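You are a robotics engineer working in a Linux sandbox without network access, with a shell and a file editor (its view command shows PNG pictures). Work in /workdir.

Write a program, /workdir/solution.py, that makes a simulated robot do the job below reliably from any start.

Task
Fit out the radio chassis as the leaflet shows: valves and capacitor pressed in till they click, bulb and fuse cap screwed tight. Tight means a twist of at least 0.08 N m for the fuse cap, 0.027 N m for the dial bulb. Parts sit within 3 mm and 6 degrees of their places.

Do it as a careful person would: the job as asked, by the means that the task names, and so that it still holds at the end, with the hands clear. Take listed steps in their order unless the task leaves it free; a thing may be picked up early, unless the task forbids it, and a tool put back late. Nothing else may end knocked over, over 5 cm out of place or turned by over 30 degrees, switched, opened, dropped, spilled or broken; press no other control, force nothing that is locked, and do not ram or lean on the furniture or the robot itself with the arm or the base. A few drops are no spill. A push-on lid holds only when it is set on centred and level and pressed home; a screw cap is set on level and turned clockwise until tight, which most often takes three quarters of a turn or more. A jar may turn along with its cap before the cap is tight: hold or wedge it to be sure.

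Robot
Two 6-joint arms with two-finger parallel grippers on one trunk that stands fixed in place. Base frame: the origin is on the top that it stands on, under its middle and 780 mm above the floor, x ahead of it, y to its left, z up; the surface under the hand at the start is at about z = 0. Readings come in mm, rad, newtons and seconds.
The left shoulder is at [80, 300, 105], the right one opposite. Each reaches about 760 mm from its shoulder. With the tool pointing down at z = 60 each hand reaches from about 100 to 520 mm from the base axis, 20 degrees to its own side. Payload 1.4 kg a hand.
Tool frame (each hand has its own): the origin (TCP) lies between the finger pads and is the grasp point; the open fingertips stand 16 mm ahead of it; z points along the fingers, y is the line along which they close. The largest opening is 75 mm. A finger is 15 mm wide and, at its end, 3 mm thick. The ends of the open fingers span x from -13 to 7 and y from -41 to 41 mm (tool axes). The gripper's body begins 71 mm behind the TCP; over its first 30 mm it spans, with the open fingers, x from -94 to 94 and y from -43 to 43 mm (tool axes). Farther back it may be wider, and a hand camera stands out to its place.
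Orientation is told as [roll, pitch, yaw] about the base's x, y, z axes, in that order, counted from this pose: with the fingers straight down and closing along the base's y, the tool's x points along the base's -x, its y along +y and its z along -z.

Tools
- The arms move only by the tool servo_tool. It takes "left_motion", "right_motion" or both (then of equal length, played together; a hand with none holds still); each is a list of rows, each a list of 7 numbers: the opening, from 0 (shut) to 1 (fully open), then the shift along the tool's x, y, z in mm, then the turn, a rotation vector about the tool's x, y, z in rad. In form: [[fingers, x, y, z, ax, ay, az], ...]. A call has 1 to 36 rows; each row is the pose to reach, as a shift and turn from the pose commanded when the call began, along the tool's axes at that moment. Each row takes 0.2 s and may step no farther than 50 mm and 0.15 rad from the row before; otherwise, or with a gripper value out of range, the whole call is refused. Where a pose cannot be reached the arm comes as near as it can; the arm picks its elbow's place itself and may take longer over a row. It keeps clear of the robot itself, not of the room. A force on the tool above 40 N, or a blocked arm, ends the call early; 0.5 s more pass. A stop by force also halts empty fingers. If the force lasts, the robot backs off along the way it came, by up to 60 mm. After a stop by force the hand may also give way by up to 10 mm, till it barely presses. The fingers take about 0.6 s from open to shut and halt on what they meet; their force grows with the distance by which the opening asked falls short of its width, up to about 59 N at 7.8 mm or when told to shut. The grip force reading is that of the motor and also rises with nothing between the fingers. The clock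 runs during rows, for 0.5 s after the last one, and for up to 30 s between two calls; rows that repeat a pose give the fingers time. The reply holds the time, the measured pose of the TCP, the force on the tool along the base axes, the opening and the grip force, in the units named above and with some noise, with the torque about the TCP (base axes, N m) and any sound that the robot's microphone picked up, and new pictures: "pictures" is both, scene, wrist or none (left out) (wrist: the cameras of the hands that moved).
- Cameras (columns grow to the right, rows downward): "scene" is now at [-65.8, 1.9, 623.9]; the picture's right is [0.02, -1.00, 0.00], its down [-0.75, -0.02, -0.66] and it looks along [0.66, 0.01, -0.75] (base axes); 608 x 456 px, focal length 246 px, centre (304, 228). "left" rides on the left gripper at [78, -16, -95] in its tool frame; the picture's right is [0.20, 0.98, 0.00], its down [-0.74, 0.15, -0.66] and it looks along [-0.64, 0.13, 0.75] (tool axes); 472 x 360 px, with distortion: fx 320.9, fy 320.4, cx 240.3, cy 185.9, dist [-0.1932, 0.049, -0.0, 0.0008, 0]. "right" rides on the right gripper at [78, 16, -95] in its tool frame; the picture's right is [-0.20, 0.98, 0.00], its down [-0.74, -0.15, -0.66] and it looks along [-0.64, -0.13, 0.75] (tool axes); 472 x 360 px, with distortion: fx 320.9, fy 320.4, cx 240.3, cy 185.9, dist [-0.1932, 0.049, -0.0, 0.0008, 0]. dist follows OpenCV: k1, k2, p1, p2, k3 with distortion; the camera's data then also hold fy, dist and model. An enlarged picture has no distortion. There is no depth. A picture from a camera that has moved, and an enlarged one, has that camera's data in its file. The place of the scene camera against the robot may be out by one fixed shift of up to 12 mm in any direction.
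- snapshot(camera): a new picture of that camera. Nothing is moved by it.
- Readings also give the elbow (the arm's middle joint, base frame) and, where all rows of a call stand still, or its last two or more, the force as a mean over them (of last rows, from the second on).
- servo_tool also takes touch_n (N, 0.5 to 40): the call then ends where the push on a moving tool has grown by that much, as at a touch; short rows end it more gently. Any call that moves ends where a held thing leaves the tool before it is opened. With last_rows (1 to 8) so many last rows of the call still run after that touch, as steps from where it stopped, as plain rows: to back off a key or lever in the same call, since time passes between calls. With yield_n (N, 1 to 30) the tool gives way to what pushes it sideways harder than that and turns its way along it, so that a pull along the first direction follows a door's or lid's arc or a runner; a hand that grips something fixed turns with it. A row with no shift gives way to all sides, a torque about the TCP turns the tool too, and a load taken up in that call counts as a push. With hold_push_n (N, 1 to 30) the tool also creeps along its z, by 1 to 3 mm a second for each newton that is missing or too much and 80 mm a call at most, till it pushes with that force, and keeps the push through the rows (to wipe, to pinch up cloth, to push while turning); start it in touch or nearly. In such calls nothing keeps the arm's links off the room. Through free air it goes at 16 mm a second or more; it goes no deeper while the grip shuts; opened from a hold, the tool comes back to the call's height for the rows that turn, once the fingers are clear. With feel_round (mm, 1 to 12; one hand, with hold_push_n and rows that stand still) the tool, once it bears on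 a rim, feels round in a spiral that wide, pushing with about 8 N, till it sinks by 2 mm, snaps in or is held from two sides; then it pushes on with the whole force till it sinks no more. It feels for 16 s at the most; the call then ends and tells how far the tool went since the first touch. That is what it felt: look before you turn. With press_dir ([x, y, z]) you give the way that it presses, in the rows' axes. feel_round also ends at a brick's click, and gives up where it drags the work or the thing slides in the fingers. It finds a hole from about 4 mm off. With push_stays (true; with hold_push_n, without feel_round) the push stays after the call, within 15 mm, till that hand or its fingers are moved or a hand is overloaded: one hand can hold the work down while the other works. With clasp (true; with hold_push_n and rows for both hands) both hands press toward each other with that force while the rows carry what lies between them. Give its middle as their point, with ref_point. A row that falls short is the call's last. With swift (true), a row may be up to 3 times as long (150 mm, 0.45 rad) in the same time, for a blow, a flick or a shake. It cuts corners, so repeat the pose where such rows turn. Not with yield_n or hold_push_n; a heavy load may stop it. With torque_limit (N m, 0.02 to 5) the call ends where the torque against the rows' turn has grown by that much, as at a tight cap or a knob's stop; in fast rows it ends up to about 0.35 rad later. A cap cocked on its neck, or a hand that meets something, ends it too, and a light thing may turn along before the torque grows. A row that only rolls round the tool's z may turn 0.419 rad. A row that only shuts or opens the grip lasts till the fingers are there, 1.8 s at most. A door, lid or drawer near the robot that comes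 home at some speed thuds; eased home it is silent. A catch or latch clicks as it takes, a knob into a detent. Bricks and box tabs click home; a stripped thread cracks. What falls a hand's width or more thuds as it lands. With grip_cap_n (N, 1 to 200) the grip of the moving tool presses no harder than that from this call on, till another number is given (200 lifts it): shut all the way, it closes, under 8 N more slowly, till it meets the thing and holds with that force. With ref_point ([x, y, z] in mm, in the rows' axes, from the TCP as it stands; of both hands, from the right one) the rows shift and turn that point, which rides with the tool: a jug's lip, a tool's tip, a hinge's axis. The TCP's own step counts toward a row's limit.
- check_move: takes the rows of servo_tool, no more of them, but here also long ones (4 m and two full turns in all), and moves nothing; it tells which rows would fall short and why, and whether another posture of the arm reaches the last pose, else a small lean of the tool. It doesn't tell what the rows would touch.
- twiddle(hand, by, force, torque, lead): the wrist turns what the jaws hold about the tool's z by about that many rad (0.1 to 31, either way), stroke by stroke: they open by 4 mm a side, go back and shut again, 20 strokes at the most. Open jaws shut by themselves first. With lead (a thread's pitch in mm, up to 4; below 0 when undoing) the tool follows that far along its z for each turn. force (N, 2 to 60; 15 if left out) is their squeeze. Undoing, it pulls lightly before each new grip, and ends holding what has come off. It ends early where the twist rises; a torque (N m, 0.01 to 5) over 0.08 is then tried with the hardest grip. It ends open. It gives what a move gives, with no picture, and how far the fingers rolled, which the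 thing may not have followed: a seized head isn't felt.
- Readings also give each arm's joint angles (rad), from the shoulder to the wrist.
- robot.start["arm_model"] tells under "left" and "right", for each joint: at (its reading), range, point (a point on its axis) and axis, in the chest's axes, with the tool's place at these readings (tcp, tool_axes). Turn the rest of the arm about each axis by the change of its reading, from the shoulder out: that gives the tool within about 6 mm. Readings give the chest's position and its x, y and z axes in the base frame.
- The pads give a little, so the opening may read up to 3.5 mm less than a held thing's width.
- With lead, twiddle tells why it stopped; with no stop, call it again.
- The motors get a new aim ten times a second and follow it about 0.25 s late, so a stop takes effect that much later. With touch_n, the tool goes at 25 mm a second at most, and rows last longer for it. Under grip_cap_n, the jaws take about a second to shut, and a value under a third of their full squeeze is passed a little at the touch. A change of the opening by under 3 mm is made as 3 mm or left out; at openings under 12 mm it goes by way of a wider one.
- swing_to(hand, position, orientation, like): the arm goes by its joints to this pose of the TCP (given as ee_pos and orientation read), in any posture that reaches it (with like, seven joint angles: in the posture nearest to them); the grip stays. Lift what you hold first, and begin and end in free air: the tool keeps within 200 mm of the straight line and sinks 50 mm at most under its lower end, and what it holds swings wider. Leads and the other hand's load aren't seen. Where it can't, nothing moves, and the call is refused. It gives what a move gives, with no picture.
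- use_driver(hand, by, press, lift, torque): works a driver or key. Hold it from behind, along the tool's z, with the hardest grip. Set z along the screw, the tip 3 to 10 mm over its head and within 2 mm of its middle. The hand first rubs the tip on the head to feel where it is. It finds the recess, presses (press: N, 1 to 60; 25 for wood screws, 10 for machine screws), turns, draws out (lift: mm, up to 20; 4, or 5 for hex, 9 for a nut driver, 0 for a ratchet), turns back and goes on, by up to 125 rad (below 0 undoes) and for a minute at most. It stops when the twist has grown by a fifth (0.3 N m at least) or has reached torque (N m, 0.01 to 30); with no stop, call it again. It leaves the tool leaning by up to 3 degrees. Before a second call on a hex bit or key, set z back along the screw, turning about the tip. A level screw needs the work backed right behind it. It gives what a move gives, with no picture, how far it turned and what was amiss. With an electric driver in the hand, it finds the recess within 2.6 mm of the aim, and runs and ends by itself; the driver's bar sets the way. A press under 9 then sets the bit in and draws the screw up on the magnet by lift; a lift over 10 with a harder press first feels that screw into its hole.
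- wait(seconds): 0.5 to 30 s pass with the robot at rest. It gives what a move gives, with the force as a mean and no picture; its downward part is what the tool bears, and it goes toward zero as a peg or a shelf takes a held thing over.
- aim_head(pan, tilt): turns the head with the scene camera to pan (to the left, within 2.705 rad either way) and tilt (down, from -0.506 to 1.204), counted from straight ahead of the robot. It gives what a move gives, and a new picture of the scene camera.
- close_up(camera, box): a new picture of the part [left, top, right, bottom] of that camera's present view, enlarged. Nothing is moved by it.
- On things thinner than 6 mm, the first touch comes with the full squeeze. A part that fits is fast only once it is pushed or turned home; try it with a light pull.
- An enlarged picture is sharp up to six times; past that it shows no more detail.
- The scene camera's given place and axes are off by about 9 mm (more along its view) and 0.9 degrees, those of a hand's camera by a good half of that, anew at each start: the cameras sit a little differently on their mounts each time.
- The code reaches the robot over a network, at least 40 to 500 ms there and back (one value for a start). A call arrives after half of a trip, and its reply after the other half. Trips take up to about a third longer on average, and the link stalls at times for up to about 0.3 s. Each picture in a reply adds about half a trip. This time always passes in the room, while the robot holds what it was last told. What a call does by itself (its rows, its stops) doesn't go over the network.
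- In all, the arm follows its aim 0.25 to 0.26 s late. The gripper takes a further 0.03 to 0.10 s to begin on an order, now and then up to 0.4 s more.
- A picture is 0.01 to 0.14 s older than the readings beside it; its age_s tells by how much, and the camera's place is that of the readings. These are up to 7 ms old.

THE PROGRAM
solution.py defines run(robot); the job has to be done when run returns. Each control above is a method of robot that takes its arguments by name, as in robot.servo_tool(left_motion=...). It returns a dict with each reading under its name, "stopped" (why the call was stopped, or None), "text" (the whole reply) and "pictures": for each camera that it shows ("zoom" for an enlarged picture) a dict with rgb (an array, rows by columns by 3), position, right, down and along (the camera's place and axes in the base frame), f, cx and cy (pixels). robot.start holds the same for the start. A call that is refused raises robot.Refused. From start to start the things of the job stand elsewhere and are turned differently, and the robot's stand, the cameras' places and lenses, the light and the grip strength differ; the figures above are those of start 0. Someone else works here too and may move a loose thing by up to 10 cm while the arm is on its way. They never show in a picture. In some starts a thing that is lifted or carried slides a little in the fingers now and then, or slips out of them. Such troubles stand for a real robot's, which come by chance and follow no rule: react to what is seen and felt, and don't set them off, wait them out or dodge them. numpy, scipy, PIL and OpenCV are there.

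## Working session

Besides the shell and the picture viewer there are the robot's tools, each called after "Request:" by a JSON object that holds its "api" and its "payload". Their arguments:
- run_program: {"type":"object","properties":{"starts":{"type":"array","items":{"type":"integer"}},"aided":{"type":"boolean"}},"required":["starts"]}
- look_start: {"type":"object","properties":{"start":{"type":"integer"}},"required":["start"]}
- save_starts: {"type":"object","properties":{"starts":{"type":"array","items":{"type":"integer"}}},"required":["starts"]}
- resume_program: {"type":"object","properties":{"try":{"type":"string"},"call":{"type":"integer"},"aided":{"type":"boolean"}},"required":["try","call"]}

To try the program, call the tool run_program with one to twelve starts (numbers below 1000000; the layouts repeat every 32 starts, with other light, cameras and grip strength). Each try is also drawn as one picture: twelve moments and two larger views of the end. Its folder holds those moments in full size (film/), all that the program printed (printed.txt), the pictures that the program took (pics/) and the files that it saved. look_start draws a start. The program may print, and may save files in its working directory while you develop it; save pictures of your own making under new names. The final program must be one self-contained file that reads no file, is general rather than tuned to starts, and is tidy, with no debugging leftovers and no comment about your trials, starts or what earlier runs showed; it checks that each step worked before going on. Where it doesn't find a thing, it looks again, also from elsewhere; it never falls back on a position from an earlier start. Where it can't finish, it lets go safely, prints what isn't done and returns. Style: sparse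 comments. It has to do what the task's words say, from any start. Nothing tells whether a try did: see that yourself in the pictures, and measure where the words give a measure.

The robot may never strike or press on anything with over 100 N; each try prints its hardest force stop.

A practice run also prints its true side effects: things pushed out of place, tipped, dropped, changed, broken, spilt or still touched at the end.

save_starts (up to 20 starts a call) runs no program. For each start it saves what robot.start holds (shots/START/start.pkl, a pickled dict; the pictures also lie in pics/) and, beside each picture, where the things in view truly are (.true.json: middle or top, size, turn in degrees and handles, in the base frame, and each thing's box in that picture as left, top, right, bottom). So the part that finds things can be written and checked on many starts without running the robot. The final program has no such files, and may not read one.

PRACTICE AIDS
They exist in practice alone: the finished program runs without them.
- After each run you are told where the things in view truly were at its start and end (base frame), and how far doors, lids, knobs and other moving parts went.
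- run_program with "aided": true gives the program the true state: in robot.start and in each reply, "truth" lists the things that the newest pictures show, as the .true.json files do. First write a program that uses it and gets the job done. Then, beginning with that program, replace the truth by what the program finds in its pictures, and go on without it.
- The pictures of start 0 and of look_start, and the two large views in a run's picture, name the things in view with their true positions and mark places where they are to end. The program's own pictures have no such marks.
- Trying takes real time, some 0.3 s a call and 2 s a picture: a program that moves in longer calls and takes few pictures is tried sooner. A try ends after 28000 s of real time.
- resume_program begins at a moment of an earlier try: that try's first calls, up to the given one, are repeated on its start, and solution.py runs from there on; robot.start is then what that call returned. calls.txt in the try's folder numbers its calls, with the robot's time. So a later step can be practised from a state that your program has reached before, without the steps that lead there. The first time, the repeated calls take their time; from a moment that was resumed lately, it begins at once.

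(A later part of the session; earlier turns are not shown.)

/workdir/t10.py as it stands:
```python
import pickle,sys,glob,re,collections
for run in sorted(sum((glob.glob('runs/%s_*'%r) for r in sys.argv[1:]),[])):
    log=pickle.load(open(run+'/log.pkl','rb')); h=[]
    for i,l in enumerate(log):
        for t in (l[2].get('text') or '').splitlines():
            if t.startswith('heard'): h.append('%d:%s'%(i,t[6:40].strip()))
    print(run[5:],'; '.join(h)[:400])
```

Request:
{"api": "run_program", "payload": {"starts": [105,106,107,108,109,110,111,128], "aided": true}}

```text
start 105: the program ran to its end; ended at 1449 s after 860 calls; force stops 0; side effects: none; picture: runs/026_start105/film.png
truly, at the start (base frame, mm): radio chassis middle [384.0, -30.0, 59.0], turned -90.0 degrees; screening can middle [366.0, 171.0, 44.0], turned 151.0 degrees; screening can middle [292.0, 212.0, 44.0], turned 168.0 degrees; screening can middle [402.0, -228.0, 44.0], turned -117.0 degrees; silver coil middle [447.0, 289.0, 37.0], turned 161.0 degrees; copper coil middle [556.0, -318.0, 13.0], turned -178.0 degrees; fuse cartridge middle [260.0, -169.0, 18.0], turned -18.0 degrees; small valve middle [279.0, 157.0, 20.0], turned -61.0 degrees; small valve middle [226.0, 356.0, 11.0], turned -105.0 degrees; small valve middle [257.0, 293.0, 11.0], turned -174.0 degrees; large valve middle [465.0, 185.0, 55.0], turned -90.0 degrees; red valve middle [465.0, -245.0, 49.0], turned -90.0 degrees; blue capacitor middle [416.0, -304.0, 24.0], turned 5.0 degrees; fuse cap middle [306.0, -434.0, 13.0], turned -178.0 degrees; dial bulb middle [450.0, -381.0, 17.0], turned 123.0 degrees; number wheel middle [505.0, -520.0, 52.0], turned to 0.0 degrees (shut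 0.0, open 270.0)
truly, at the end (base frame, mm): radio chassis middle [384.0, -30.0, 59.0], turned -90.0 degrees; screening can middle [351.0, -17.0, 92.0], turned 121.0 degrees; screening can middle [351.0, 95.0, 92.0], turned 153.0 degrees; screening can middle [350.0, -129.0, 92.0], turned -166.0 degrees; silver coil middle [351.0, 39.0, 85.0], turned 180.0 degrees; copper coil middle [350.0, -73.0, 85.0], turned -90.0 degrees; large valve middle [430.0, 13.0, 103.0], turned -109.0 degrees; red valve middle [430.0, -107.0, 97.0], turned -80.0 degrees; blue capacitor middle [430.0, -48.0, 91.0], turned -128.0 degrees; fuse cap middle [435.0, -165.0, 84.0], turned -102.0 degrees; dial bulb middle [382.0, -175.0, 74.0], turned 100.0 degrees; battery middle [240.0, -490.0, 25.0], turned -48.0 degrees; rechargeable battery middle [300.0, -490.0, 25.0], turned -71.0 degrees; battery middle [240.0, -535.0, 25.0], turned 161.0 degrees; rechargeable battery middle [300.0, -535.0, 25.0], turned -180.0 degrees; battery middle [300.0, -580.0, 25.0], turned -157.0 degrees
truly, parts that move: number wheel turns from 0 (shut) to 270 (open) degrees: 0 at the start, 0 to 0 on the way, 0 at the end; coin counter switch slides from 0 (shut) to 25 (open) mm: 0 at the start, 0 to 0 on the way, 0 at the end

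start 106: the program ran to its end; ended at 1515 s after 905 calls; force stops 0; side effects: none; picture: runs/026_start106/film.png
truly, at the start (base frame, mm): radio chassis middle [384.0, -80.0, 59.0], turned -90.0 degrees; screening can middle [390.0, 135.0, 44.0], turned -90.0 degrees; screening can middle [365.0, 379.0, 35.0], turned -99.0 degrees; screening can middle [352.0, -278.0, 44.0], turned 149.0 degrees; silver coil middle [440.0, 313.0, 28.0], turned 0.0 degrees; copper coil middle [286.0, -353.0, 37.0], turned -163.0 degrees; fuse cartridge middle [308.0, -270.0, 27.0], turned -72.0 degrees; small valve middle [311.0, 113.0, 20.0], turned -48.0 degrees; small valve middle [479.0, 283.0, 20.0], turned 75.0 degrees; small valve middle [455.0, 242.0, 20.0], turned -16.0 degrees; large valve middle [465.0, 135.0, 55.0], turned -90.0 degrees; red valve middle [460.0, -277.0, 24.0], turned 93.0 degrees; blue capacitor middle [399.0, -448.0, 24.0], turned 47.0 degrees; dial bulb middle [437.0, -405.0, 17.0], turned 96.0 degrees; radio board middle [390.0, -80.0, 9.0], turned -90.0 degrees; radio leaflet middle [605.0, -80.0, 133.0], turned -90.0 degrees
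truly, at the end (base frame, mm): radio chassis middle [384.0, -80.0, 59.0], turned -90.0 degrees; screening can middle [350.0, -179.0, 92.0], turned -122.0 degrees; screening can middle [351.0, 45.0, 92.0], turned -159.0 degrees; screening can middle [350.0, -67.0, 92.0], turned 125.0 degrees; silver coil middle [350.0, -11.0, 85.0], turned 0.0 degrees; copper coil middle [350.0, -123.0, 85.0], turned -179.0 degrees; small valve middle [350.0, -67.0, 88.0], turned -150.0 degrees; small valve middle [351.0, 45.0, 88.0], turned 41.0 degrees; large valve middle [430.0, -37.0, 103.0], turned -115.0 degrees; red valve middle [430.0, -157.0, 97.0], turned -96.0 degrees; blue capacitor middle [430.0, -98.0, 91.0], turned -25.0 degrees; fuse cap middle [435.0, -215.0, 84.0], turned 32.0 degrees; dial bulb middle [382.0, -225.0, 74.0], turned 89.0 degrees; rechargeable battery middle [300.0, -540.0, 25.0], turned -71.0 degrees; battery middle [240.0, -540.0, 25.0], turned -48.0 degrees; rechargeable battery middle [300.0, -585.0, 25.0], turned -180.0 degrees
truly, parts that move: number wheel turns from 0 (shut) to 270 (open) degrees: 0 at the start, 0 to 0 on the way, 0 at the end; coin counter switch slides from 0 (shut) to 25 (open) mm: 0 at the start, 0 to 0 on the way, 0 at the end
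Setback with the fuse cap: the fuse cap is not where it was

start 107: the program ran to its end; ended at 1905 s after 912 calls; force stops 0; side effects: none; picture: runs/026_start107/film.png
truly, at the start (base frame, mm): radio chassis middle [384.0, -80.0, 59.0], turned -90.0 degrees; screening can middle [402.0, 124.0, 44.0], turned 84.0 degrees; screening can middle [541.0, 217.0, 16.0], turned 88.0 degrees; screening can middle [370.0, -296.0, 44.0], turned -140.0 degrees; silver coil middle [271.0, 386.0, 28.0], turned 153.0 degrees; fuse cartridge middle [315.0, -295.0, 27.0], turned -90.0 degrees; small valve middle [207.0, 96.0, 11.0], turned 15.0 degrees; small valve middle [293.0, 365.0, 11.0], turned 133.0 degrees; small valve middle [262.0, 231.0, 16.0], turned 162.0 degrees; large valve middle [465.0, 135.0, 55.0], turned -90.0 degrees; red valve middle [465.0, -295.0, 49.0], turned -90.0 degrees; blue capacitor middle [432.0, -376.0, 24.0], turned 21.0 degrees; fuse cap middle [342.0, -485.0, 13.0], turned -172.0 degrees; dial bulb middle [242.0, -397.0, 8.0], turned 126.0 degrees; radio board middle [390.0, -80.0, 9.0], turned -90.0 degrees; radio leaflet middle [605.0, -80.0, 133.0], turned -90.0 degrees
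truly, at the end (base frame, mm): radio chassis middle [384.0, -80.0, 59.0], turned -90.0 degrees; screening can middle [351.0, 45.0, 92.0], turned 107.0 degrees; screening can middle [349.0, -178.0, 92.0], turned -119.0 degrees; screening can middle [350.0, -67.0, 92.0], turned -111.0 degrees; silver coil middle [351.0, -11.0, 85.0], turned 89.0 degrees; copper coil middle [350.0, -123.0, 85.0], turned -90.0 degrees; large valve middle [430.0, -37.0, 103.0], turned -110.0 degrees; red valve middle [430.0, -157.0, 97.0], turned -76.0 degrees; blue capacitor middle [430.0, -98.0, 91.0], turned 29.0 degrees; fuse cap middle [435.0, -215.0, 84.0], turned -179.0 degrees; dial bulb middle [382.0, -225.0, 74.0], turned -158.0 degrees; battery middle [240.0, -540.0, 25.0], turned -48.0 degrees; rechargeable battery middle [300.0, -540.0, 25.0], turned -71.0 degrees; battery middle [240.0, -585.0, 25.0], turned 161.0 degrees; rechargeable battery middle [300.0, -585.0, 25.0], turned -180.0 degrees; battery middle [300.0, -630.0, 25.0], turned -157.0 degrees
truly, parts that move: number wheel turns from 0 (shut) to 270 (open) degrees: 0 at the start, 0 to 0 on the way, 0 at the end; coin counter switch slides from 0 (shut) to 25 (open) mm: 0 at the start, 0 to 0 on the way, 0 at the end

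start 108: the program ran to its end; ended at 1580 s after 878 calls; force stops 0; side effects: none; picture: runs/026_start108/film.png
truly, at the start (base frame, mm): radio chassis middle [384.0, 20.0, 59.0], turned -90.0 degrees; screening can middle [369.0, 217.0, 44.0], turned -105.0 degrees; screening can middle [390.0, -195.0, 44.0], turned -90.0 degrees; copper coil middle [559.0, -274.0, 13.0], turned -103.0 degrees; fuse cartridge middle [285.0, -180.0, 27.0], turned -154.0 degrees; small valve middle [165.0, 22.0, 11.0], turned 39.0 degrees; small valve middle [436.0, 468.0, 11.0], turned 102.0 degrees; small valve middle [311.0, 322.0, 20.0], turned 36.0 degrees; large valve middle [465.0, 235.0, 55.0], turned -90.0 degrees; red valve middle [465.0, -195.0, 49.0], turned -90.0 degrees; blue capacitor middle [366.0, -267.0, 24.0], turned -30.0 degrees; fuse cap middle [383.0, -316.0, 24.0], turned -100.0 degrees; dial bulb middle [477.0, -322.0, 17.0], turned 79.0 degrees; rechargeable battery middle [300.0, -440.0, 25.0], turned -71.0 degrees; number wheel middle [505.0, -470.0, 52.0], turned to 0.0 degrees (shut 0.0, open 270.0); label embosser middle [527.0, -478.0, 43.0], turned -90.0 degrees
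truly, at the end (base frame, mm): radio chassis middle [384.0, 20.0, 59.0], turned -90.0 degrees; screening can middle [350.0, -79.0, 92.0], turned -110.0 degrees; screening can middle [351.0, 146.0, 92.0], turned -101.0 degrees; screening can middle [350.0, 34.0, 92.0], turned -68.0 degrees; silver coil middle [351.0, 89.0, 85.0], turned 180.0 degrees; copper coil middle [350.0, -22.0, 85.0], turned 0.0 degrees; small valve middle [350.0, -79.0, 88.0], turned 85.0 degrees; large valve middle [430.0, 63.0, 103.0], turned -106.0 degrees; red valve middle [430.0, -57.0, 97.0], turned -96.0 degrees; blue capacitor middle [430.0, 2.0, 91.0], turned -24.0 degrees; fuse cap middle [435.0, -115.0, 84.0], turned -33.0 degrees; dial bulb middle [382.0, -125.0, 74.0], turned 156.0 degrees; rechargeable battery middle [300.0, -440.0, 25.0], turned -71.0 degrees; battery middle [240.0, -440.0, 25.0], turned -48.0 degrees; rechargeable battery middle [300.0, -485.0, 25.0], turned -180.0 degrees; battery middle [240.0, -485.0, 25.0], turned 161.0 degrees
truly, parts that move: number wheel turns from 0 (shut) to 270 (open) degrees: 0 at the start, 0 to 0 on the way, 0 at the end; coin counter switch slides from 0 (shut) to 25 (open) mm: 0 at the start, 0 to 0 on the way, 0 at the end
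Setback with the small valve: the small valve is not where it was

start 109: the program ran to its end; ended at 1521 s after 921 calls; force stops 0; side effects: none; picture: runs/026_start109/film.png
truly, at the start (base frame, mm): radio chassis middle [384.0, 70.0, 59.0], turned -90.0 degrees; screening can middle [390.0, 271.0, 44.0], turned 106.0 degrees; screening can middle [379.0, 366.0, 44.0], turned 179.0 degrees; screening can middle [390.0, -145.0, 44.0], turned -90.0 degrees; silver coil middle [557.0, 388.0, 13.0], turned 97.0 degrees; copper coil middle [221.0, -154.0, 13.0], turned 54.0 degrees; fuse cartridge middle [322.0, -124.0, 27.0], turned -39.0 degrees; small valve middle [258.0, 182.0, 16.0], turned 151.0 degrees; small valve middle [249.0, 339.0, 15.0], turned 142.0 degrees; large valve middle [465.0, 285.0, 55.0], turned -90.0 degrees; red valve middle [465.0, -145.0, 49.0], turned -90.0 degrees; blue capacitor middle [427.0, -319.0, 21.0], turned -126.0 degrees; fuse cap middle [333.0, -334.0, 15.0], turned -166.0 degrees; dial bulb middle [274.0, -231.0, 17.0], turned -79.0 degrees; rechargeable battery middle [300.0, -390.0, 25.0], turned -71.0 degrees; number wheel middle [505.0, -420.0, 52.0], turned to 0.0 degrees (shut 0.0, open 270.0)
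truly, at the end (base frame, mm): radio chassis middle [384.0, 70.0, 59.0], turned -90.0 degrees; screening can middle [351.0, -30.0, 92.0], turned 101.0 degrees; screening can middle [350.0, 195.0, 92.0], turned 155.0 degrees; screening can middle [351.0, 83.0, 92.0], turned -75.0 degrees; silver coil middle [351.0, 138.0, 85.0], turned 0.0 degrees; copper coil middle [351.0, 27.0, 85.0], turned 90.0 degrees; large valve middle [431.0, 113.0, 103.0], turned -111.0 degrees; red valve middle [431.0, -7.0, 97.0], turned -94.0 degrees; blue capacitor middle [431.0, 52.0, 91.0], turned 45.0 degrees; fuse cap middle [436.0, -65.0, 84.0], turned -119.0 degrees; dial bulb middle [383.0, -75.0, 74.0], turned 164.0 degrees; rechargeable battery middle [300.0, -390.0, 25.0], turned -71.0 degrees; battery middle [240.0, -390.0, 25.0], turned -48.0 degrees; rechargeable battery middle [300.0, -435.0, 25.0], turned -180.0 degrees; battery middle [240.0, -435.0, 25.0], turned 161.0 degrees; battery middle [300.0, -480.0, 25.0], turned -157.0 degrees
truly, parts that move: number wheel turns from 0 (shut) to 270 (open) degrees: 0 at the start, 0 to 0 on the way, 0 at the end; coin counter switch slides from 0 (shut) to 25 (open) mm: 0 at the start, 0 to 0 on the way, 0 at the end

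start 110: the program ran to its end; ended at 1729 s after 857 calls; force stops 0; side effects: none; picture: runs/026_start110/film.png
truly, at the start (base frame, mm): radio chassis middle [384.0, -80.0, 59.0], turned -90.0 degrees; screening can middle [390.0, 135.0, 44.0], turned -90.0 degrees; screening can middle [252.0, 178.0, 35.0], turned -22.0 degrees; screening can middle [390.0, -295.0, 44.0], turned -90.0 degrees; silver coil middle [551.0, 287.0, 13.0], turned -78.0 degrees; copper coil middle [504.0, -383.0, 37.0], turned -5.0 degrees; fuse cartridge middle [315.0, -295.0, 27.0], turned -90.0 degrees; small valve middle [258.0, 39.0, 16.0], turned -148.0 degrees; small valve middle [318.0, 373.0, 11.0], turned 93.0 degrees; small valve middle [319.0, 182.0, 20.0], turned 116.0 degrees; large valve middle [465.0, 135.0, 55.0], turned -90.0 degrees; red valve middle [465.0, -295.0, 49.0], turned -90.0 degrees; fuse cap middle [387.0, -434.0, 24.0], turned 150.0 degrees; dial bulb middle [236.0, -383.0, 8.0], turned -172.0 degrees; radio board middle [390.0, -80.0, 9.0], turned -90.0 degrees; radio leaflet middle [605.0, -80.0, 133.0], turned -90.0 degrees
truly, at the end (base frame, mm): radio chassis middle [383.0, -80.0, 59.0], turned -90.0 degrees; screening can middle [349.0, -178.0, 92.0], turned -106.0 degrees; screening can middle [351.0, 46.0, 92.0], turned -40.0 degrees; screening can middle [350.0, -66.0, 92.0], turned -56.0 degrees; silver coil middle [350.0, -11.0, 85.0], turned 90.0 degrees; copper coil middle [350.0, -123.0, 85.0], turned 0.0 degrees; small valve middle [351.0, 45.0, 88.0], turned 40.0 degrees; large valve middle [430.0, -37.0, 103.0], turned -119.0 degrees; red valve middle [429.0, -157.0, 97.0], turned -71.0 degrees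; blue capacitor middle [430.0, -98.0, 91.0], turned -48.0 degrees; fuse cap middle [434.0, -215.0, 84.0], turned -175.0 degrees; dial bulb middle [381.0, -225.0, 74.0], turned 112.0 degrees; rechargeable battery middle [300.0, -540.0, 25.0], turned -71.0 degrees; battery middle [240.0, -540.0, 25.0], turned -48.0 degrees; rechargeable battery middle [300.0, -585.0, 25.0], turned -180.0 degrees; battery middle [240.0, -585.0, 25.0], turned 161.0 degrees
truly, parts that move: number wheel turns from 0 (shut) to 270 (open) degrees: 0 at the start, 0 to 0 on the way, 0 at the end; coin counter switch slides from 0 (shut) to 25 (open) mm: 0 at the start, 0 to 0 on the way, 0 at the end

start 111: the program ran to its end; ended at 1498 s after 817 calls; force stops 0; side effects: none; picture: runs/026_start111/film.png
truly, at the start (base frame, mm): radio chassis middle [384.0, -80.0, 59.0], turned -90.0 degrees; screening can middle [390.0, 135.0, 44.0], turned -90.0 degrees; screening can middle [428.0, 228.0, 44.0], turned -102.0 degrees; screening can middle [405.0, -292.0, 44.0], turned 28.0 degrees; silver coil middle [238.0, 369.0, 28.0], turned 151.0 degrees; fuse cartridge middle [315.0, -295.0, 27.0], turned -90.0 degrees; small valve middle [299.0, 127.0, 20.0], turned 150.0 degrees; small valve middle [486.0, 182.0, 20.0], turned -51.0 degrees; small valve middle [383.0, 330.0, 11.0], turned 114.0 degrees; large valve middle [465.0, 135.0, 55.0], turned -90.0 degrees; red valve middle [465.0, -295.0, 49.0], turned -90.0 degrees; blue capacitor middle [456.0, -446.0, 24.0], turned 75.0 degrees; dial bulb middle [346.0, -339.0, 17.0], turned 22.0 degrees; radio board middle [390.0, -80.0, 9.0], turned -90.0 degrees; rechargeable battery middle [300.0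, -540.0, 25.0], turned -71.0 degrees; radio leaflet middle [605.0, -80.0, 133.0], turned -90.0 degrees
truly, at the end (base frame, mm): radio chassis middle [384.0, -80.0, 59.0], turned -90.0 degrees; screening can middle [350.0, -179.0, 92.0], turned -114.0 degrees; screening can middle [351.0, 45.0, 92.0], turned -132.0 degrees; screening can middle [350.0, -67.0, 92.0], turned 77.0 degrees; silver coil middle [351.0, -11.0, 85.0], turned 89.0 degrees; copper coil middle [350.0, -123.0, 85.0], turned -90.0 degrees; small valve middle [350.0, -179.0, 88.0], turned -116.0 degrees; small valve middle [350.0, -67.0, 88.0], turned -128.0 degrees; large valve middle [430.0, -37.0, 103.0], turned -121.0 degrees; red valve middle [430.0, -157.0, 97.0], turned -79.0 degrees; blue capacitor middle [430.0, -98.0, 91.0], turned 9.0 degrees; fuse cap middle [435.0, -215.0, 84.0], turned 14.0 degrees; dial bulb middle [382.0, -225.0, 74.0], turned -110.0 degrees; rechargeable battery middle [300.0, -540.0, 25.0], turned -71.0 degrees; battery middle [240.0, -540.0, 25.0], turned -48.0 degrees; rechargeable battery middle [300.0, -585.0, 25.0], turned -180.0 degrees
truly, parts that move: number wheel turns from 0 (shut) to 270 (open) degrees: 0 at the start, 0 to 0 on the way, 0 at the end; coin counter switch slides from 0 (shut) to 25 (open) mm: 0 at the start, 0 to 0 on the way, 0 at the end

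start 128: the program ran to its end; ended at 1840 s after 1025 calls; force stops 0; side effects: none; picture: runs/026_start128/film.png
truly, at the start (base frame, mm): radio chassis middle [384.0, 20.0, 59.0], turned -90.0 degrees; screening can middle [390.0, 235.0, 44.0], turned -90.0 degrees; screening can middle [236.0, 249.0, 16.0], turned -88.0 degrees; screening can middle [359.0, -183.0, 44.0], turned -180.0 degrees; copper coil middle [283.0, -234.0, 37.0], turned -113.0 degrees; fuse cartridge middle [276.0, -110.0, 27.0], turned -15.0 degrees; small valve middle [259.0, 99.0, 11.0], turned 172.0 degrees; small valve middle [469.0, 380.0, 20.0], turned -137.0 degrees; small valve middle [496.0, 314.0, 20.0], turned 17.0 degrees; large valve middle [465.0, 235.0, 55.0], turned -90.0 degrees; red valve middle [465.0, -195.0, 49.0], turned -90.0 degrees; blue capacitor middle [397.0, -426.0, 15.0], turned 45.0 degrees; fuse cap middle [375.0, -305.0, 24.0], turned 109.0 degrees; dial bulb middle [416.0, -210.0, 17.0], turned 121.0 degrees; rechargeable battery middle [300.0, -440.0, 25.0], turned -71.0 degrees; number wheel middle [505.0, -470.0, 52.0], turned to 0.0 degrees (shut 0.0, open 270.0)
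truly, at the end (base frame, mm): radio chassis middle [384.0, 20.0, 59.0], turned -90.0 degrees; screening can middle [351.0, 144.0, 92.0], turned -114.0 degrees; screening can middle [350.0, -79.0, 92.0], turned -44.0 degrees; screening can middle [351.0, 33.0, 92.0], turned -151.0 degrees; silver coil middle [351.0, 89.0, 85.0], turned 180.0 degrees; copper coil middle [351.0, -23.0, 85.0], turned -90.0 degrees; small valve middle [351.0, 145.0, 88.0], turned 136.0 degrees; small valve middle [351.0, 33.0, 88.0], turned -70.0 degrees; large valve middle [431.0, 63.0, 103.0], turned -107.0 degrees; red valve middle [431.0, -57.0, 97.0], turned -92.0 degrees; blue capacitor middle [431.0, 2.0, 91.0], turned -47.0 degrees; fuse cap middle [435.0, -115.0, 84.0], turned 146.0 degrees; dial bulb middle [382.0, -125.0, 74.0], turned 151.0 degrees; rechargeable battery middle [300.0, -440.0, 25.0], turned -71.0 degrees; battery middle [240.0, -440.0, 25.0], turned -48.0 degrees; rechargeable battery middle [300.0, -485.0, 25.0], turned -180.0 degrees
truly, parts that move: number wheel turns from 0 (shut) to 270 (open) degrees: 0 at the start, 0 to 0 on the way, 0 at the end; coin counter switch slides from 0 (shut) to 25 (open) mm: 0 at the start, 0 to 0 on the way, 0 at the end
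Setback with the screening can: the right arm does not get there
Setback with the screening can: the right arm does not get there
Setback with the screening can: the right arm does not get there
```

```bash
cd /workdir && ls runs | tail -12 && ./py t10.py 026
```

```text
025_start77
025_start78
025_start96
025_start98
026_start105
026_start106
026_start107
026_start108
026_start109
026_start110
026_start111
026_start128
026_start105 407:snap; 455:snap; 489:snap; 540:snap; 595:snap; 646:snap
026_start106 413:snap; 477:snap; 527:snap; 593:snap; 659:snap; 726:snap
026_start107 386:snap; 457:snap; 491:snap; 544:snap; 616:snap; 682:snap
026_start108 355:snap; 405:snap; 439:snap; 534:snap; 600:snap; 666:snap
026_start109 363:snap; 428:snap; 462:snap; 511:snap; 578:snap; 646:snap
026_start110 362:snap; 414:snap; 448:snap; 499:snap; 566:snap; 630:snap
026_start111 367:snap; 415:snap; 449:snap; 500:snap; 569:snap; 638:snap
026_start128 386:snap; 438:snap; 472:snap; 522:snap; 589:snap; 657:snap
```

```bash
cd /workdir && cat n.sh && W=220 ./n.sh 026_start128 'move|Setback|trouble|FAILED|END|setback' | tail -50
```

```text
#!/bin/sh
# n.sh run pattern : notes of a run
grep -E "${2:-.}" runs/$1/notes.txt | sed -e 's/stopped in row //' -e 's/ (right hand)//' -e 's/ (left hand)//' -e 's/  */ /g' | cut -c1-${W:-230}
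261 confirm fuse cap 0.9 120 moved [ 2.05 -0.53 -0.33] 0.33
361 move large valve left level 0 cost 0.2 tilt 20 for large valve
363 confirm large valve 0.71 425 moved [-0.11 0.5 -2.04] 0.6
395 move capacitor right level 1 cost 5.1 tilt -55 for capacitor
397 confirm capacitor 0.9 250 moved [ 1.77 -2.25 2.11] 0.09
410 move capacitor left level 0 cost 1.0 tilt 20 for capacitor
414 confirm capacitor 0.89 256 moved [-5.18 2.32 2.59] 0.58
414 move capacitor left level 0 cost 1.1 tilt 20 for capacitor
416 confirm capacitor 0.91 257 moved [-1.48 -0.53 1.05] 0.14
447 move red valve right level 0 cost 0.2 tilt 20 for red valve
449 confirm red valve 0.91 182 moved [-0.49 -0.18 1.04] 0.45
481 move small valve left level 1 cost 5.5 tilt 55 for left
484 confirm small valve 0.76 259 moved [-1.6 3.54 4.24] 4.21
498 move small valve left level 0 cost 0.1 tilt 20 for left
500 confirm small valve 0.74 264 moved [-0.82 -0.78 1.84] 0.46
531 move small valve left level 2 cost 9.8 tilt 110 for middle
533 confirm small valve 0.77 247 moved [-1.5 -0.22 0.09] 3.14
546 move small valve right level 1 cost 4.6 tilt -48 for middle
550 confirm small valve 0.79 219 moved [-2.18 -2.12 0.85] 1.65
563 move small valve right level 0 cost 0.1 tilt 20 for middle
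566 confirm small valve 0.74 264 moved [-0.73 -0.96 0.79] 0.25
598 move small valve left level 2 cost 13.3 tilt -90 for right
601 confirm small valve 0.78 276 moved [-0.27 0.95 1.22] 0.35
613 move small valve left level 1 cost 4.2 tilt -48 for right
615 confirm small valve 0.78 229 moved [-0.31 -0.59 2.84] 1.39
628 move small valve left level 0 cost 0.1 tilt 20 for right
631 confirm small valve 0.77 262 moved [3.41 0.53 1.86] 0.58
666 move screening can left level 0 cost 0.3 tilt 20 for left
668 confirm screening can 0.8 312 moved [-0.7 0.18 -0.18] 0.33
698 move screening can right level 0 cost 0.7 tilt 30 for middle
700 confirm screening can 0.8 308 moved [ 1.05 -0.76 0. ] 0.42
730 move screening can right level 1 cost 6.8 tilt -55 for right
733 confirm screening can 0.79 330 moved [-2.19 -1.67 0.73] 0.78
776 move screening can right level 1 cost 10.9 tilt -55 for right
779 confirm screening can 0.8 332 moved [-2.42 -0.58 0.86] 0.75
823 move screening can right level 1 cost 8.0 tilt -48 for right
870 move screening can left level 2 cost 6.5 tilt -90 for right
872 confirm screening can 0.75 309 moved [-1.76 -0.14 0.69] 0.63
884 move screening can left level 1 cost 3.3 tilt -48 for right
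886 confirm screening can 0.77 326 moved [ 1. -0.73 2.31] 0.16
899 move screening can right level 0 cost 0.3 tilt 20 for right
903 confirm screening can 0.85 314 moved [3.76 1.82 1.19] 0.32
942 move copper coil right level 0 cost 1.0 tilt 20 for copper coil
944 confirm copper coil 0.83 152 moved [ 2.4 -2.05 -0.33] 0.62
976 confirm silver coil 0.78 152 moved [-0.35 2.93 -2.76] 1.86
976 move silver coil left level 1 cost 5.9 tilt 55 for silver coil
979 confirm silver coil 0.62 134 moved [ 0.18 -2.63 2.99] 2.97
993 move silver coil left level 0 cost 0.7 tilt 20 for silver coil
995 confirm silver coil 0.92 152 moved [-0.6 -0.7 0.76] 0.39
1025 END t 1839 real 3470 cpu 428 MB 345
```

```bash
cd /workdir && W=260 ./n.sh 026_start128 '^(7[3-9][0-9]|8[0-7][0-9]) ' ; cat dump.py
```

```text
730 inspect large valve large valve 0.73 387 [0.07 0.14 0.37] 0.01
730 inspect capacitor capacitor 0.85 219 [ 0.02 -0.3 0.92] 0.01
730 inspect red valve red valve 0.82 149 [0.06 0.04 0.27] 0.01
730 inspect screening can left 0.8 328 [-0.18 -0.49 0.49] 0.01
730 inspect screening can middle 0.8 329 [-0.31 0.54 0.58] 0.01
730 inspect small valve right 0.75 229 [-0.03 -0.27 0.37] 0.01
730 move screening can right level 1 cost 6.8 tilt -55 for right
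733 flip -32.97
733 confirm screening can 0.79 330 moved [-2.19 -1.67 0.73] 0.78
734 TROUBLE the right arm does not get there
774 survey 14 copper coil 0.10 [-107. -254. 37.] [ 0. -0. 1.]; screening can -0.00 [-154. 230. 17.] [-1. -0. -0.]; silver coil 0.01 [-163. 418. 14.] [-0.8 0.6 0. ]
776 move screening can right level 1 cost 10.9 tilt -55 for right
779 flip -30.01
779 confirm screening can 0.8 332 moved [-2.42 -0.58 0.86] 0.75
781 TROUBLE the right arm does not get there
821 survey 14 copper coil 0.11 [-107. -255. 37.] [ 0. -0. 1.]; screening can 0.02 [-154. 230. 17.] [-1. -0. 0.]; silver coil -0.02 [-163. 418. 14.] [-0.8 0.6 0. ]
823 move screening can right level 1 cost 8.0 tilt -48 for right
825 TROUBLE the right arm does not get there
868 survey 14 copper coil 0.13 [-107. -255. 37.] [-0. 0. 1.]; screening can 0.02 [-155. 231. 17.] [-1. -0. 0.]; silver coil -0.04 [-163. 418. 14.] [-0.8 0.6 0. ]
870 move screening can left level 2 cost 6.5 tilt -90 for right
872 flip -39.91
872 confirm screening can 0.75 309 moved [-1.76 -0.14 0.69] 0.63
874 at [-1.36 -0.49 -1.32] | F [0.4, 1.4, 2.3] M [0.03, 0.06, -0.04] o 45.1 g 0 
877 hold 0.77 245 slid [0.8 0.12 0.39] 0.29 | F [0.6, -0.3, -1.7] M [-0.02, -0.04, -0.01] o 31.8 g 59 
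879 hold 0.79 247 slid [ 0.5 0.05 -1.98] 0.06 | F [-1.2, 5.8, -1.0] M [-0.03, 0.02, -0.01] o 31.8 g 59 
import sys,pickle,numpy as np
np.set_printoptions(precision=1,suppress=True,linewidth=250)
run,a,b=sys.argv[1],int(sys.argv[2]),int(sys.argv[3])
log=pickle.load(open('runs/%s/log.pkl'%run,'rb'))
for i in range(a,min(b+1,len(log))):
    name,kw,r,_=log[i]
    h='left' if 'left_motion' in kw else 'right' if 'right_motion' in kw else None
    s='%d %s'%(i,name)
    if h:
        rows=np.array(kw[h+'_motion']); o={k:v for k,v in kw.items() if not k.endswith('motion') and k!='press_dir'}
        s+=' %s n%d last %s %s -> p %s o %s op %.1f F %s M %s %s'%(h[0],len(rows),np.round(rows[-1],2).tolist(),o,r[h+'_ee_pos'],np.round(np.degrees(r[h+'_orientation']),0).tolist(),r[h+'_opening'],r[h+'_contact_force'],r[h+'_torque'],(r['stopped'] or '')[:200])
        s+=' '.join(l for l in r['text'].splitlines() if l.startswith('heard'))
    else: s+=' '+kw.get('camera','')
    t=r.get('truth') or []
    if r.get('pictures'):
        for o in t:
            if o['name']=='radio chassis' or (len(sys.argv)>4 and sys.argv[4] in o['name']): s+=' | %s %s %s'%(o['name'],o['centre'],o['yaw'])
    print(s)
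```

```bash
cd /workdir && cat src/arm.py
```

```text
# ---------------------------------------------------------------- the arms

JOINTS = [0, 1, 3, 4, 5, 6]
LINKS = np.array([[20, 0, 0], [0, 0, 264.0], [-60, 0, 245.0], [0, 0, 74.05], [44.05, 0, 166.33]])
LINK_MASS = np.array([1.47, 0.98, 0.47, 0.4, 0.75])
# shift and turn of the foot, joint offsets, give per N m, shift and turn of the camera
CAL_SPREAD = np.r_[[12] * 3, 0.004, 0.004, 0.02, [0.02] * 3, [0.06] * 3, 1e-4, 0.001, 0.002, 0.004, 0.004, 1e-4, [7] * 3, [0.008] * 3]
CAL_USUAL = np.r_[np.zeros(12), 0, 0.0005, 0.0015, 0.003, 0.003, 0, np.zeros(6)]


def frames(q):
    """Shoulder, elbow, wrist pitch, wrist yaw and tool for joint angles q, from the arm's foot."""
    q = np.moveaxis(np.asarray(q, float), -1, 0)
    found = [about(2, q[0]) @ shift(LINKS[0])]
    for angle, link in zip(q[1:4], LINKS[1:4]):
        found.append(found[-1] @ about(1, angle) @ shift(link))
    return found + [found[-1] @ about(0, q[4]) @ about(2, q[5]) @ shift(LINKS[4])]


def angles_for(T):
    """Inverse of frames; beyond reach the elbow comes out straight."""
    wrist = apply(T, -LINKS[4])
    yaw = np.arctan2(wrist[..., 1], wrist[..., 0])
    M = about(2, -yaw) @ T
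    pitch = np.arctan2(M[..., 0, 2], M[..., 2, 2]) % (2 * np.pi)
    r = np.hypot(wrist[..., 0], wrist[..., 1]) - LINKS[0, 0] - LINKS[3, 2] * np.sin(pitch)
    z = wrist[..., 2] - LINKS[3, 2] * np.cos(pitch)
    upper, fore = np.linalg.norm(LINKS[1:3], axis=1)
    bend = np.arccos(np.clip((r * r + z * z - upper ** 2 - fore ** 2) / (2 * upper * fore), -1, 1))
    shoulder = np.arctan2(r, z) - np.arctan2(fore * np.sin(bend), upper + fore * np.cos(bend))
    elbow = bend - np.arctan2(LINKS[2, 0], LINKS[2, 2])
    return np.stack([yaw, shoulder, elbow, pitch - shoulder - elbow, -np.arcsin(np.clip(M[..., 1, 2], -1, 1)),
                     np.arctan2(M[..., 1, 0], M[..., 1, 1])], -1)


def gravity_load(q):
    F = frames(q)
    points = np.array([np.zeros(3)] + [f[:3, 3] for f in F[:4]] + [F[3][:3, 3]])
    axes = np.array([UP] + [F[0][:3, 1]] * 3 + [F[3][:3, 0], F[4][:3, 2]])
    centres = np.vstack([(points[1:4] + points[2:5]) / 2, apply(F[4], [[-44, 0, -131], [-44, 0, -90]])])
    lever = centres[None] - points[:, None]
    moment = axes[:, None, 1] * lever[..., 0] - axes[:, None, 0] * lever[..., 1]
    return (moment * np.triu(np.ones((6, 5)), -1)) @ LINK_MASS * 9.81e-3


class Arm:
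    """One arm, with the model that maps its readings to where the hand truly is."""

    def __init__(self, robot, hand):
        self.robot, self.hand = robot, hand
        self.side = side = 1 if hand == 'left' else -1
        start, model = robot.start, robot.start['arm_model'][hand]
        chest = pose(np.array(start['chest axes']).T, start['chest position'])
        self.root = chest @ shift([*model['point'][0][:2], model['point'][1][2]])
        ends = (np.array(model['range'])[JOINTS].T - [0, 0, 0, 0, np.pi / 2, 0]) * [-side, 1, 1, 1, -side, -side]
        self.lo = np.maximum(ends.min(0), [-1.9, -0.9, 0.45, -9, -1.35, -9])
        self.hi = np.minimum(ends.max(0), [1.9, 9, 2.8, 9, 1.35, 9])
        self.reply = start
        self.grip, self.clicked, self.barred = 1.0, False, []
        self.load = self.hold = None
        self.stand = self.nudge = np.eye(4)
        self.cal = CAL_USUAL.copy()
        self.sightings = []
        self.finger_sighting = None
        self.mount = inv(self.read) @ camera_pose(start['pictures'][hand])
        self.looks = 1

    def reading(self, name):
        return self.reply[self.hand + '_' + name]

    @property
    def opening(self):
        return self.reading('opening')

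    @property
    def read(self):
        return pose(Rot.from_euler('xyz', self.reading('orientation')).as_matrix() @ DOWN, self.reading('ee_pos'))

    @property
    def motors(self):
        return angles_for(inv(self.root) @ self.read)

    @property
    def foot(self):
        return self.nudge @ self.stand @ self.root @ shifted(self.cal[:6])

    @property
    def plinth(self):
        return Solid(self.foot @ shift([0, 0, -105]), [92, 65])

    @property
    def held(self):
        return self.T @ self.hold

    @property
    def laden(self):
        return self.opening > self.load.kind.radius

    @property
    def inward(self):
        """Toward the arm's foot; a hand that presses down gives way in the other direction."""
        return unit((self.foot - self.T)[:3, 3] * [1, 1, 0])

    @property
    def rest(self):
        return self.stand @ pose(heading(self.side * 0.35, 0.75), [280, self.side * 380, 320])

    @property
    def lens(self):
        return self.mount @ shifted(self.cal[18:])

    def slack(self, q):
        return self.cal[6:12] + self.cal[12:18] * gravity_load(q)

    @property
    def q(self):
        return self.motors + self.slack(self.motors)

    @property
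    def T(self):
        return self.tool_at(self.q)

    def tool_at(self, q):
        return self.foot @ frames(q)[4]

    def joints_for(self, T):
        return angles_for(inv(self.foot) @ T)

    def room(self, q):
        """How far the joints are from their nearest stop."""
        motors = q - self.slack(np.array([0, 0.5, 1.3, 1.0, 0, 0]))
        room = np.minimum(motors - self.lo, self.hi - motors).min(-1)
        for barred in self.barred:
            room = np.where(np.abs(q - barred).max(-1) < 0.15, 0, room)
        return room

    def reading_for(self, q):
        return self.root @ frames(q - self.slack(q - self.slack(q)))[4]

    def calibrate(self):
        def misfit(cal):
            foot, lens = self.stand @ self.root @ shifted(cal[:6]), self.mount @ shifted(cal[18:])
            tools = frames(motors + cal[6:12] + cal[12:18] * loads)[4]
            errors = np.array(backs) @ foot @ tools @ lens
            errors = np.c_[errors[:, :3, 3], Rot.from_matrix(errors[:, :3, :3]).as_rotvec()]
            found = [np.einsum('kij,kj->ki', weights, errors).ravel(), (cal - CAL_USUAL) / CAL_SPREAD]
            if self.finger_sighting:
                found.append(self.finger_sighting[1] @ twist_of(self.finger_sighting[0] @ lens))
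            return np.concatenate(found)

        motors, loads, backs, weights = (np.array(column) for column in zip(*self.sightings))
        count = 6 * len(motors)
        for _ in range(3):
            r = misfit(self.cal)
            J = np.array([(misfit(self.cal + 1e-3 * s) - r) / 1e-3 for s in np.diag(CAL_SPREAD)]).T
            w = np.r_[np.repeat(1 / (1 + (r[:count].reshape(-1, 6) ** 2).sum(1) / 40), 6), np.ones(len(r) - count)]
            self.cal = self.cal - CAL_SPREAD * np.linalg.solve((J * w[:, None]).T @ J, J.T @ (w * r))

    def add_sighting(self, view, information):
        self.sightings.append((view.motors, gravity_load(view.motors), inv(view.T), whitener(information, 0.4, 0.0015)))
        self.calibrate()
        self.nudge = np.eye(4)

    def look(self, box=(0, 0, 472, 360)):
        view = View(self.robot.close_up(camera=self.hand, box=[float(b) for b in box])['pictures']['zoom'])
        self.looks += 1
        if self.looks < 8:
            self.mount = between(self.mount, inv(self.read) @ view.given, 1 / self.looks)
        view.motors = angles_for(inv(self.root) @ view.given @ inv(self.mount))
        view.tool = self.tool_at(view.motors + self.slack(view.motors))
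        view.T = view.tool @ self.lens
        view.covers = hand_covers(view.tool, self.opening)
        return view

    def look_at(self, points):
        return self.look(box_round(apply(inv(self.T @ self.lens), points), 300, (240, 186), (472, 360)))

    def send(self, rows, **options):
        rows = [[float(v) for v in row] for row in rows]
        self.reply = self.robot.servo_tool(**{self.hand + '_motion': rows}, **options)
        heard = ' '.join(line for line in self.reply['text'].splitlines() if line.startswith('heard'))
        self.clicked |= 'snap' in heard
        if 'pop' in heard:
            raise Loosened(self.T[:3, 3])
        return self.reply

    def follow(self, path, step=40.0, turn=0.13, **options):
        """Runs through the joint angles in turn, by straight lines between them."""
        dense = [self.q]
        for q in path:
            dense += list(np.linspace(dense[-1], q, int(np.abs(q - dense[-1]).max() / 0.02) + 2)[1:])
        poses = frames(dense)[4]
        gaps = inv(poses[:-1]) @ poses[1:]
        effort = np.maximum(np.linalg.norm(gaps[:, :3, 3], axis=1) / step, Rot.from_matrix(gaps[:, :3, :3]).magnitude() / turn)
        way = np.r_[0, np.cumsum(effort + 1e-6)]
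        marks = np.linspace(0, way[-1], int(way[-1] * 1.1) + 2)[1:]
        if len(marks) > 2:
            marks = np.r_[marks[:-1], marks[-1] - 0.3 * marks[0], marks[-1]]
        goals = [self.reading_for(np.array([np.interp(m, way, column) for column in np.array(dense).T])) for m in marks]
        for chunk in np.array_split(np.arange(len(goals)), (len(goals) + 17) // 18):
            rows = [twist_of(inv(self.read) @ goals[k]) for k in chunk]
            self.send([[self.grip, *row] for row in [0.4 * rows[0]] * (len(rows) > 2) + rows], **options)
            if self.reply['stopped']:
                raise Trouble('the %s arm was stopped: %s' % (self.hand, self.reply['stopped']))
            if 'out of reach' in self.reply['text']:
                self.barred.append(dense[-1])
                raise Trouble('the %s arm does not get there' % self.hand)

    def glide(self, *goals, step=15.0, **options):
        """Takes the tool along straight lines."""
        poses = [self.T]
        for T in goals:
            poses += [between(poses[-1], T, share) for share in np.linspace(0, 1, 7)[1:]]
        self.follow(self.joints_for(np.array(poses[1:])), step, 0.1, **options)

    def trace(self, base, poses, **options):
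        """One row for each pose, as a move from the base pose: the load that the arm bears now stays on."""
        q = self.joints_for(np.array([base] + list(poses)))
        back = inv(self.reading_for(q[0]))
        return self.send([[self.grip, *twist_of(back @ self.reading_for(angles))] for angles in q[1:]], **options)

    def open_to(self, opening, rows=2, **options):
        self.grip = float(np.clip(opening / FULL, 0, 1))
        return self.send([[self.grip, 0, 0, 0, 0, 0, 0]] * rows, **options)

    def push(self, force, rows, **options):
        return self.send([[self.grip, 0, 0, 0, 0, 0, 0]] * rows, hold_push_n=force, press_dir=self.row_axis(-UP), **options)

    def stir(self, centre, width, force, rows):
        """Presses down and spirals out and back in, round a centre that is given from where the tool stands."""
        T, steps = self.T, np.arange(rows)
        radii, angles = np.interp(steps, [0, 0.45 * rows, rows - 1], [0.8, width, 0]), self.looks + steps * np.pi / 4
        ring = np.c_[radii * np.cos(angles), radii * np.sin(angles), 0 * angles] + np.multiply(centre, [1, 1, 0])
        self.trace(T, shift(ring) @ T, hold_push_n=force, press_dir=self.row_axis(-UP))

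    def sway(self, foot, gap):
        """Sinks through the gap and a little farther while the load's foot swings round, to slip a tube over a rim."""
        T, steps = self.T, np.arange(32)
        radii, angles = np.interp(steps, [0, 3, 26, 31], [1, 3, 5.5, 0]), self.looks + steps * np.pi / 4
        ring = np.c_[radii * np.cos(angles), radii * np.sin(angles), 0 * angles]
        turns = rot(0.011 * np.cross(ring, UP) + np.outer(0.015 * radii * np.sin(steps * np.pi / 3), UP))
        depths = np.linspace(0, gap[2] + 4, 32)
        ways = ring - gap * [1, 1, 0] - np.outer(depths, UP) + np.outer(0.4 * np.maximum(depths - gap[2], 0), self.inward)
        self.trace(T, [pose(R, foot + way) @ shift(-foot) @ T for R, way in zip(turns, ways)])

    def wriggle(self, point, force):
        """Presses down while twisting to and fro, and rocking a little, about the point."""
        steps = np.arange(1, 25) * np.pi / 4
        rock = 0.03 * np.sin(steps / 6)
        turns = rot(np.c_[rock * np.cos(0.7 * steps), rock * np.sin(0.7 * steps), 0.18 * np.sin(steps)])
        T = self.T
        self.trace(T, [pose(R, point) @ shift(-point) @ T for R in turns], hold_push_n=force, press_dir=self.row_axis(-UP))

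    def row_axis(self, direction):
        """A true direction, in the axes that the rows are told in."""
        ahead = self.reading_for(self.joints_for(shift(8 * unit(direction)) @ self.T))
        return [float(v) for v in unit((inv(self.read) @ ahead)[:3, 3])]

    def gaps(self, q, opening, solids, held=None, enough=12.0, floors=()):
        """At each of the joint angles, how near the hand, its load and the forearm come to anything."""
        F = [self.foot @ f for f in frames(q)]
        groups = [(apply(F[4], balls[:, :3]), balls[:, 3]) for balls in hand_balls(opening, self.side)]
        shoulder, elbow, pitch = (f[:, None, :3, 3] for f in F[:3])
        palm, upper = groups[2][0] - shoulder, unit(elbow - shoulder)
        along = np.clip((palm * upper).sum(-1, keepdims=True), -100, LINKS[1, 2])
        own = (np.linalg.norm(palm - along * upper, axis=-1) - groups[2][1]).min(1) - 55
        own = np.minimum(own, clearance(groups, [self.plinth], enough))
        groups.append((np.concatenate([elbow + s * (pitch - elbow) for s in (0, 0.25, 0.5, 0.75, 1)], 1), np.full(5, 48)))
        groups.append((apply(F[3], WRIST_BALLS[:, :3]), WRIST_BALLS[:, 3]))
        if held:
            balls = held[0].balls()
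            groups.append((apply(F[4] @ held[1], balls[:, :3]), balls[:, 3]))
        gap = np.where(own > 0, clearance(groups, solids, enough), own)
        if floors:
            low = np.minimum((clearance(groups[:1], floors, 2) + 1) * enough / 3, clearance(groups[1:], floors, enough))
            gap = np.minimum(gap, low)
        return gap

    def solids(self):
        F = [self.foot @ f for f in frames(self.q)]
        points = [f[:3, 3] for f in F[:4]]
        return [rod_solid(a - 30 * unit(b - a), b + 30 * unit(b - a), 55) for a, b in zip(points, points[1:])] + [
            box_solid([-100, -70, -200], [110, 70, 25], F[4]), box_solid([-100, -40, -50], [0, 40, 40], F[3])]
```

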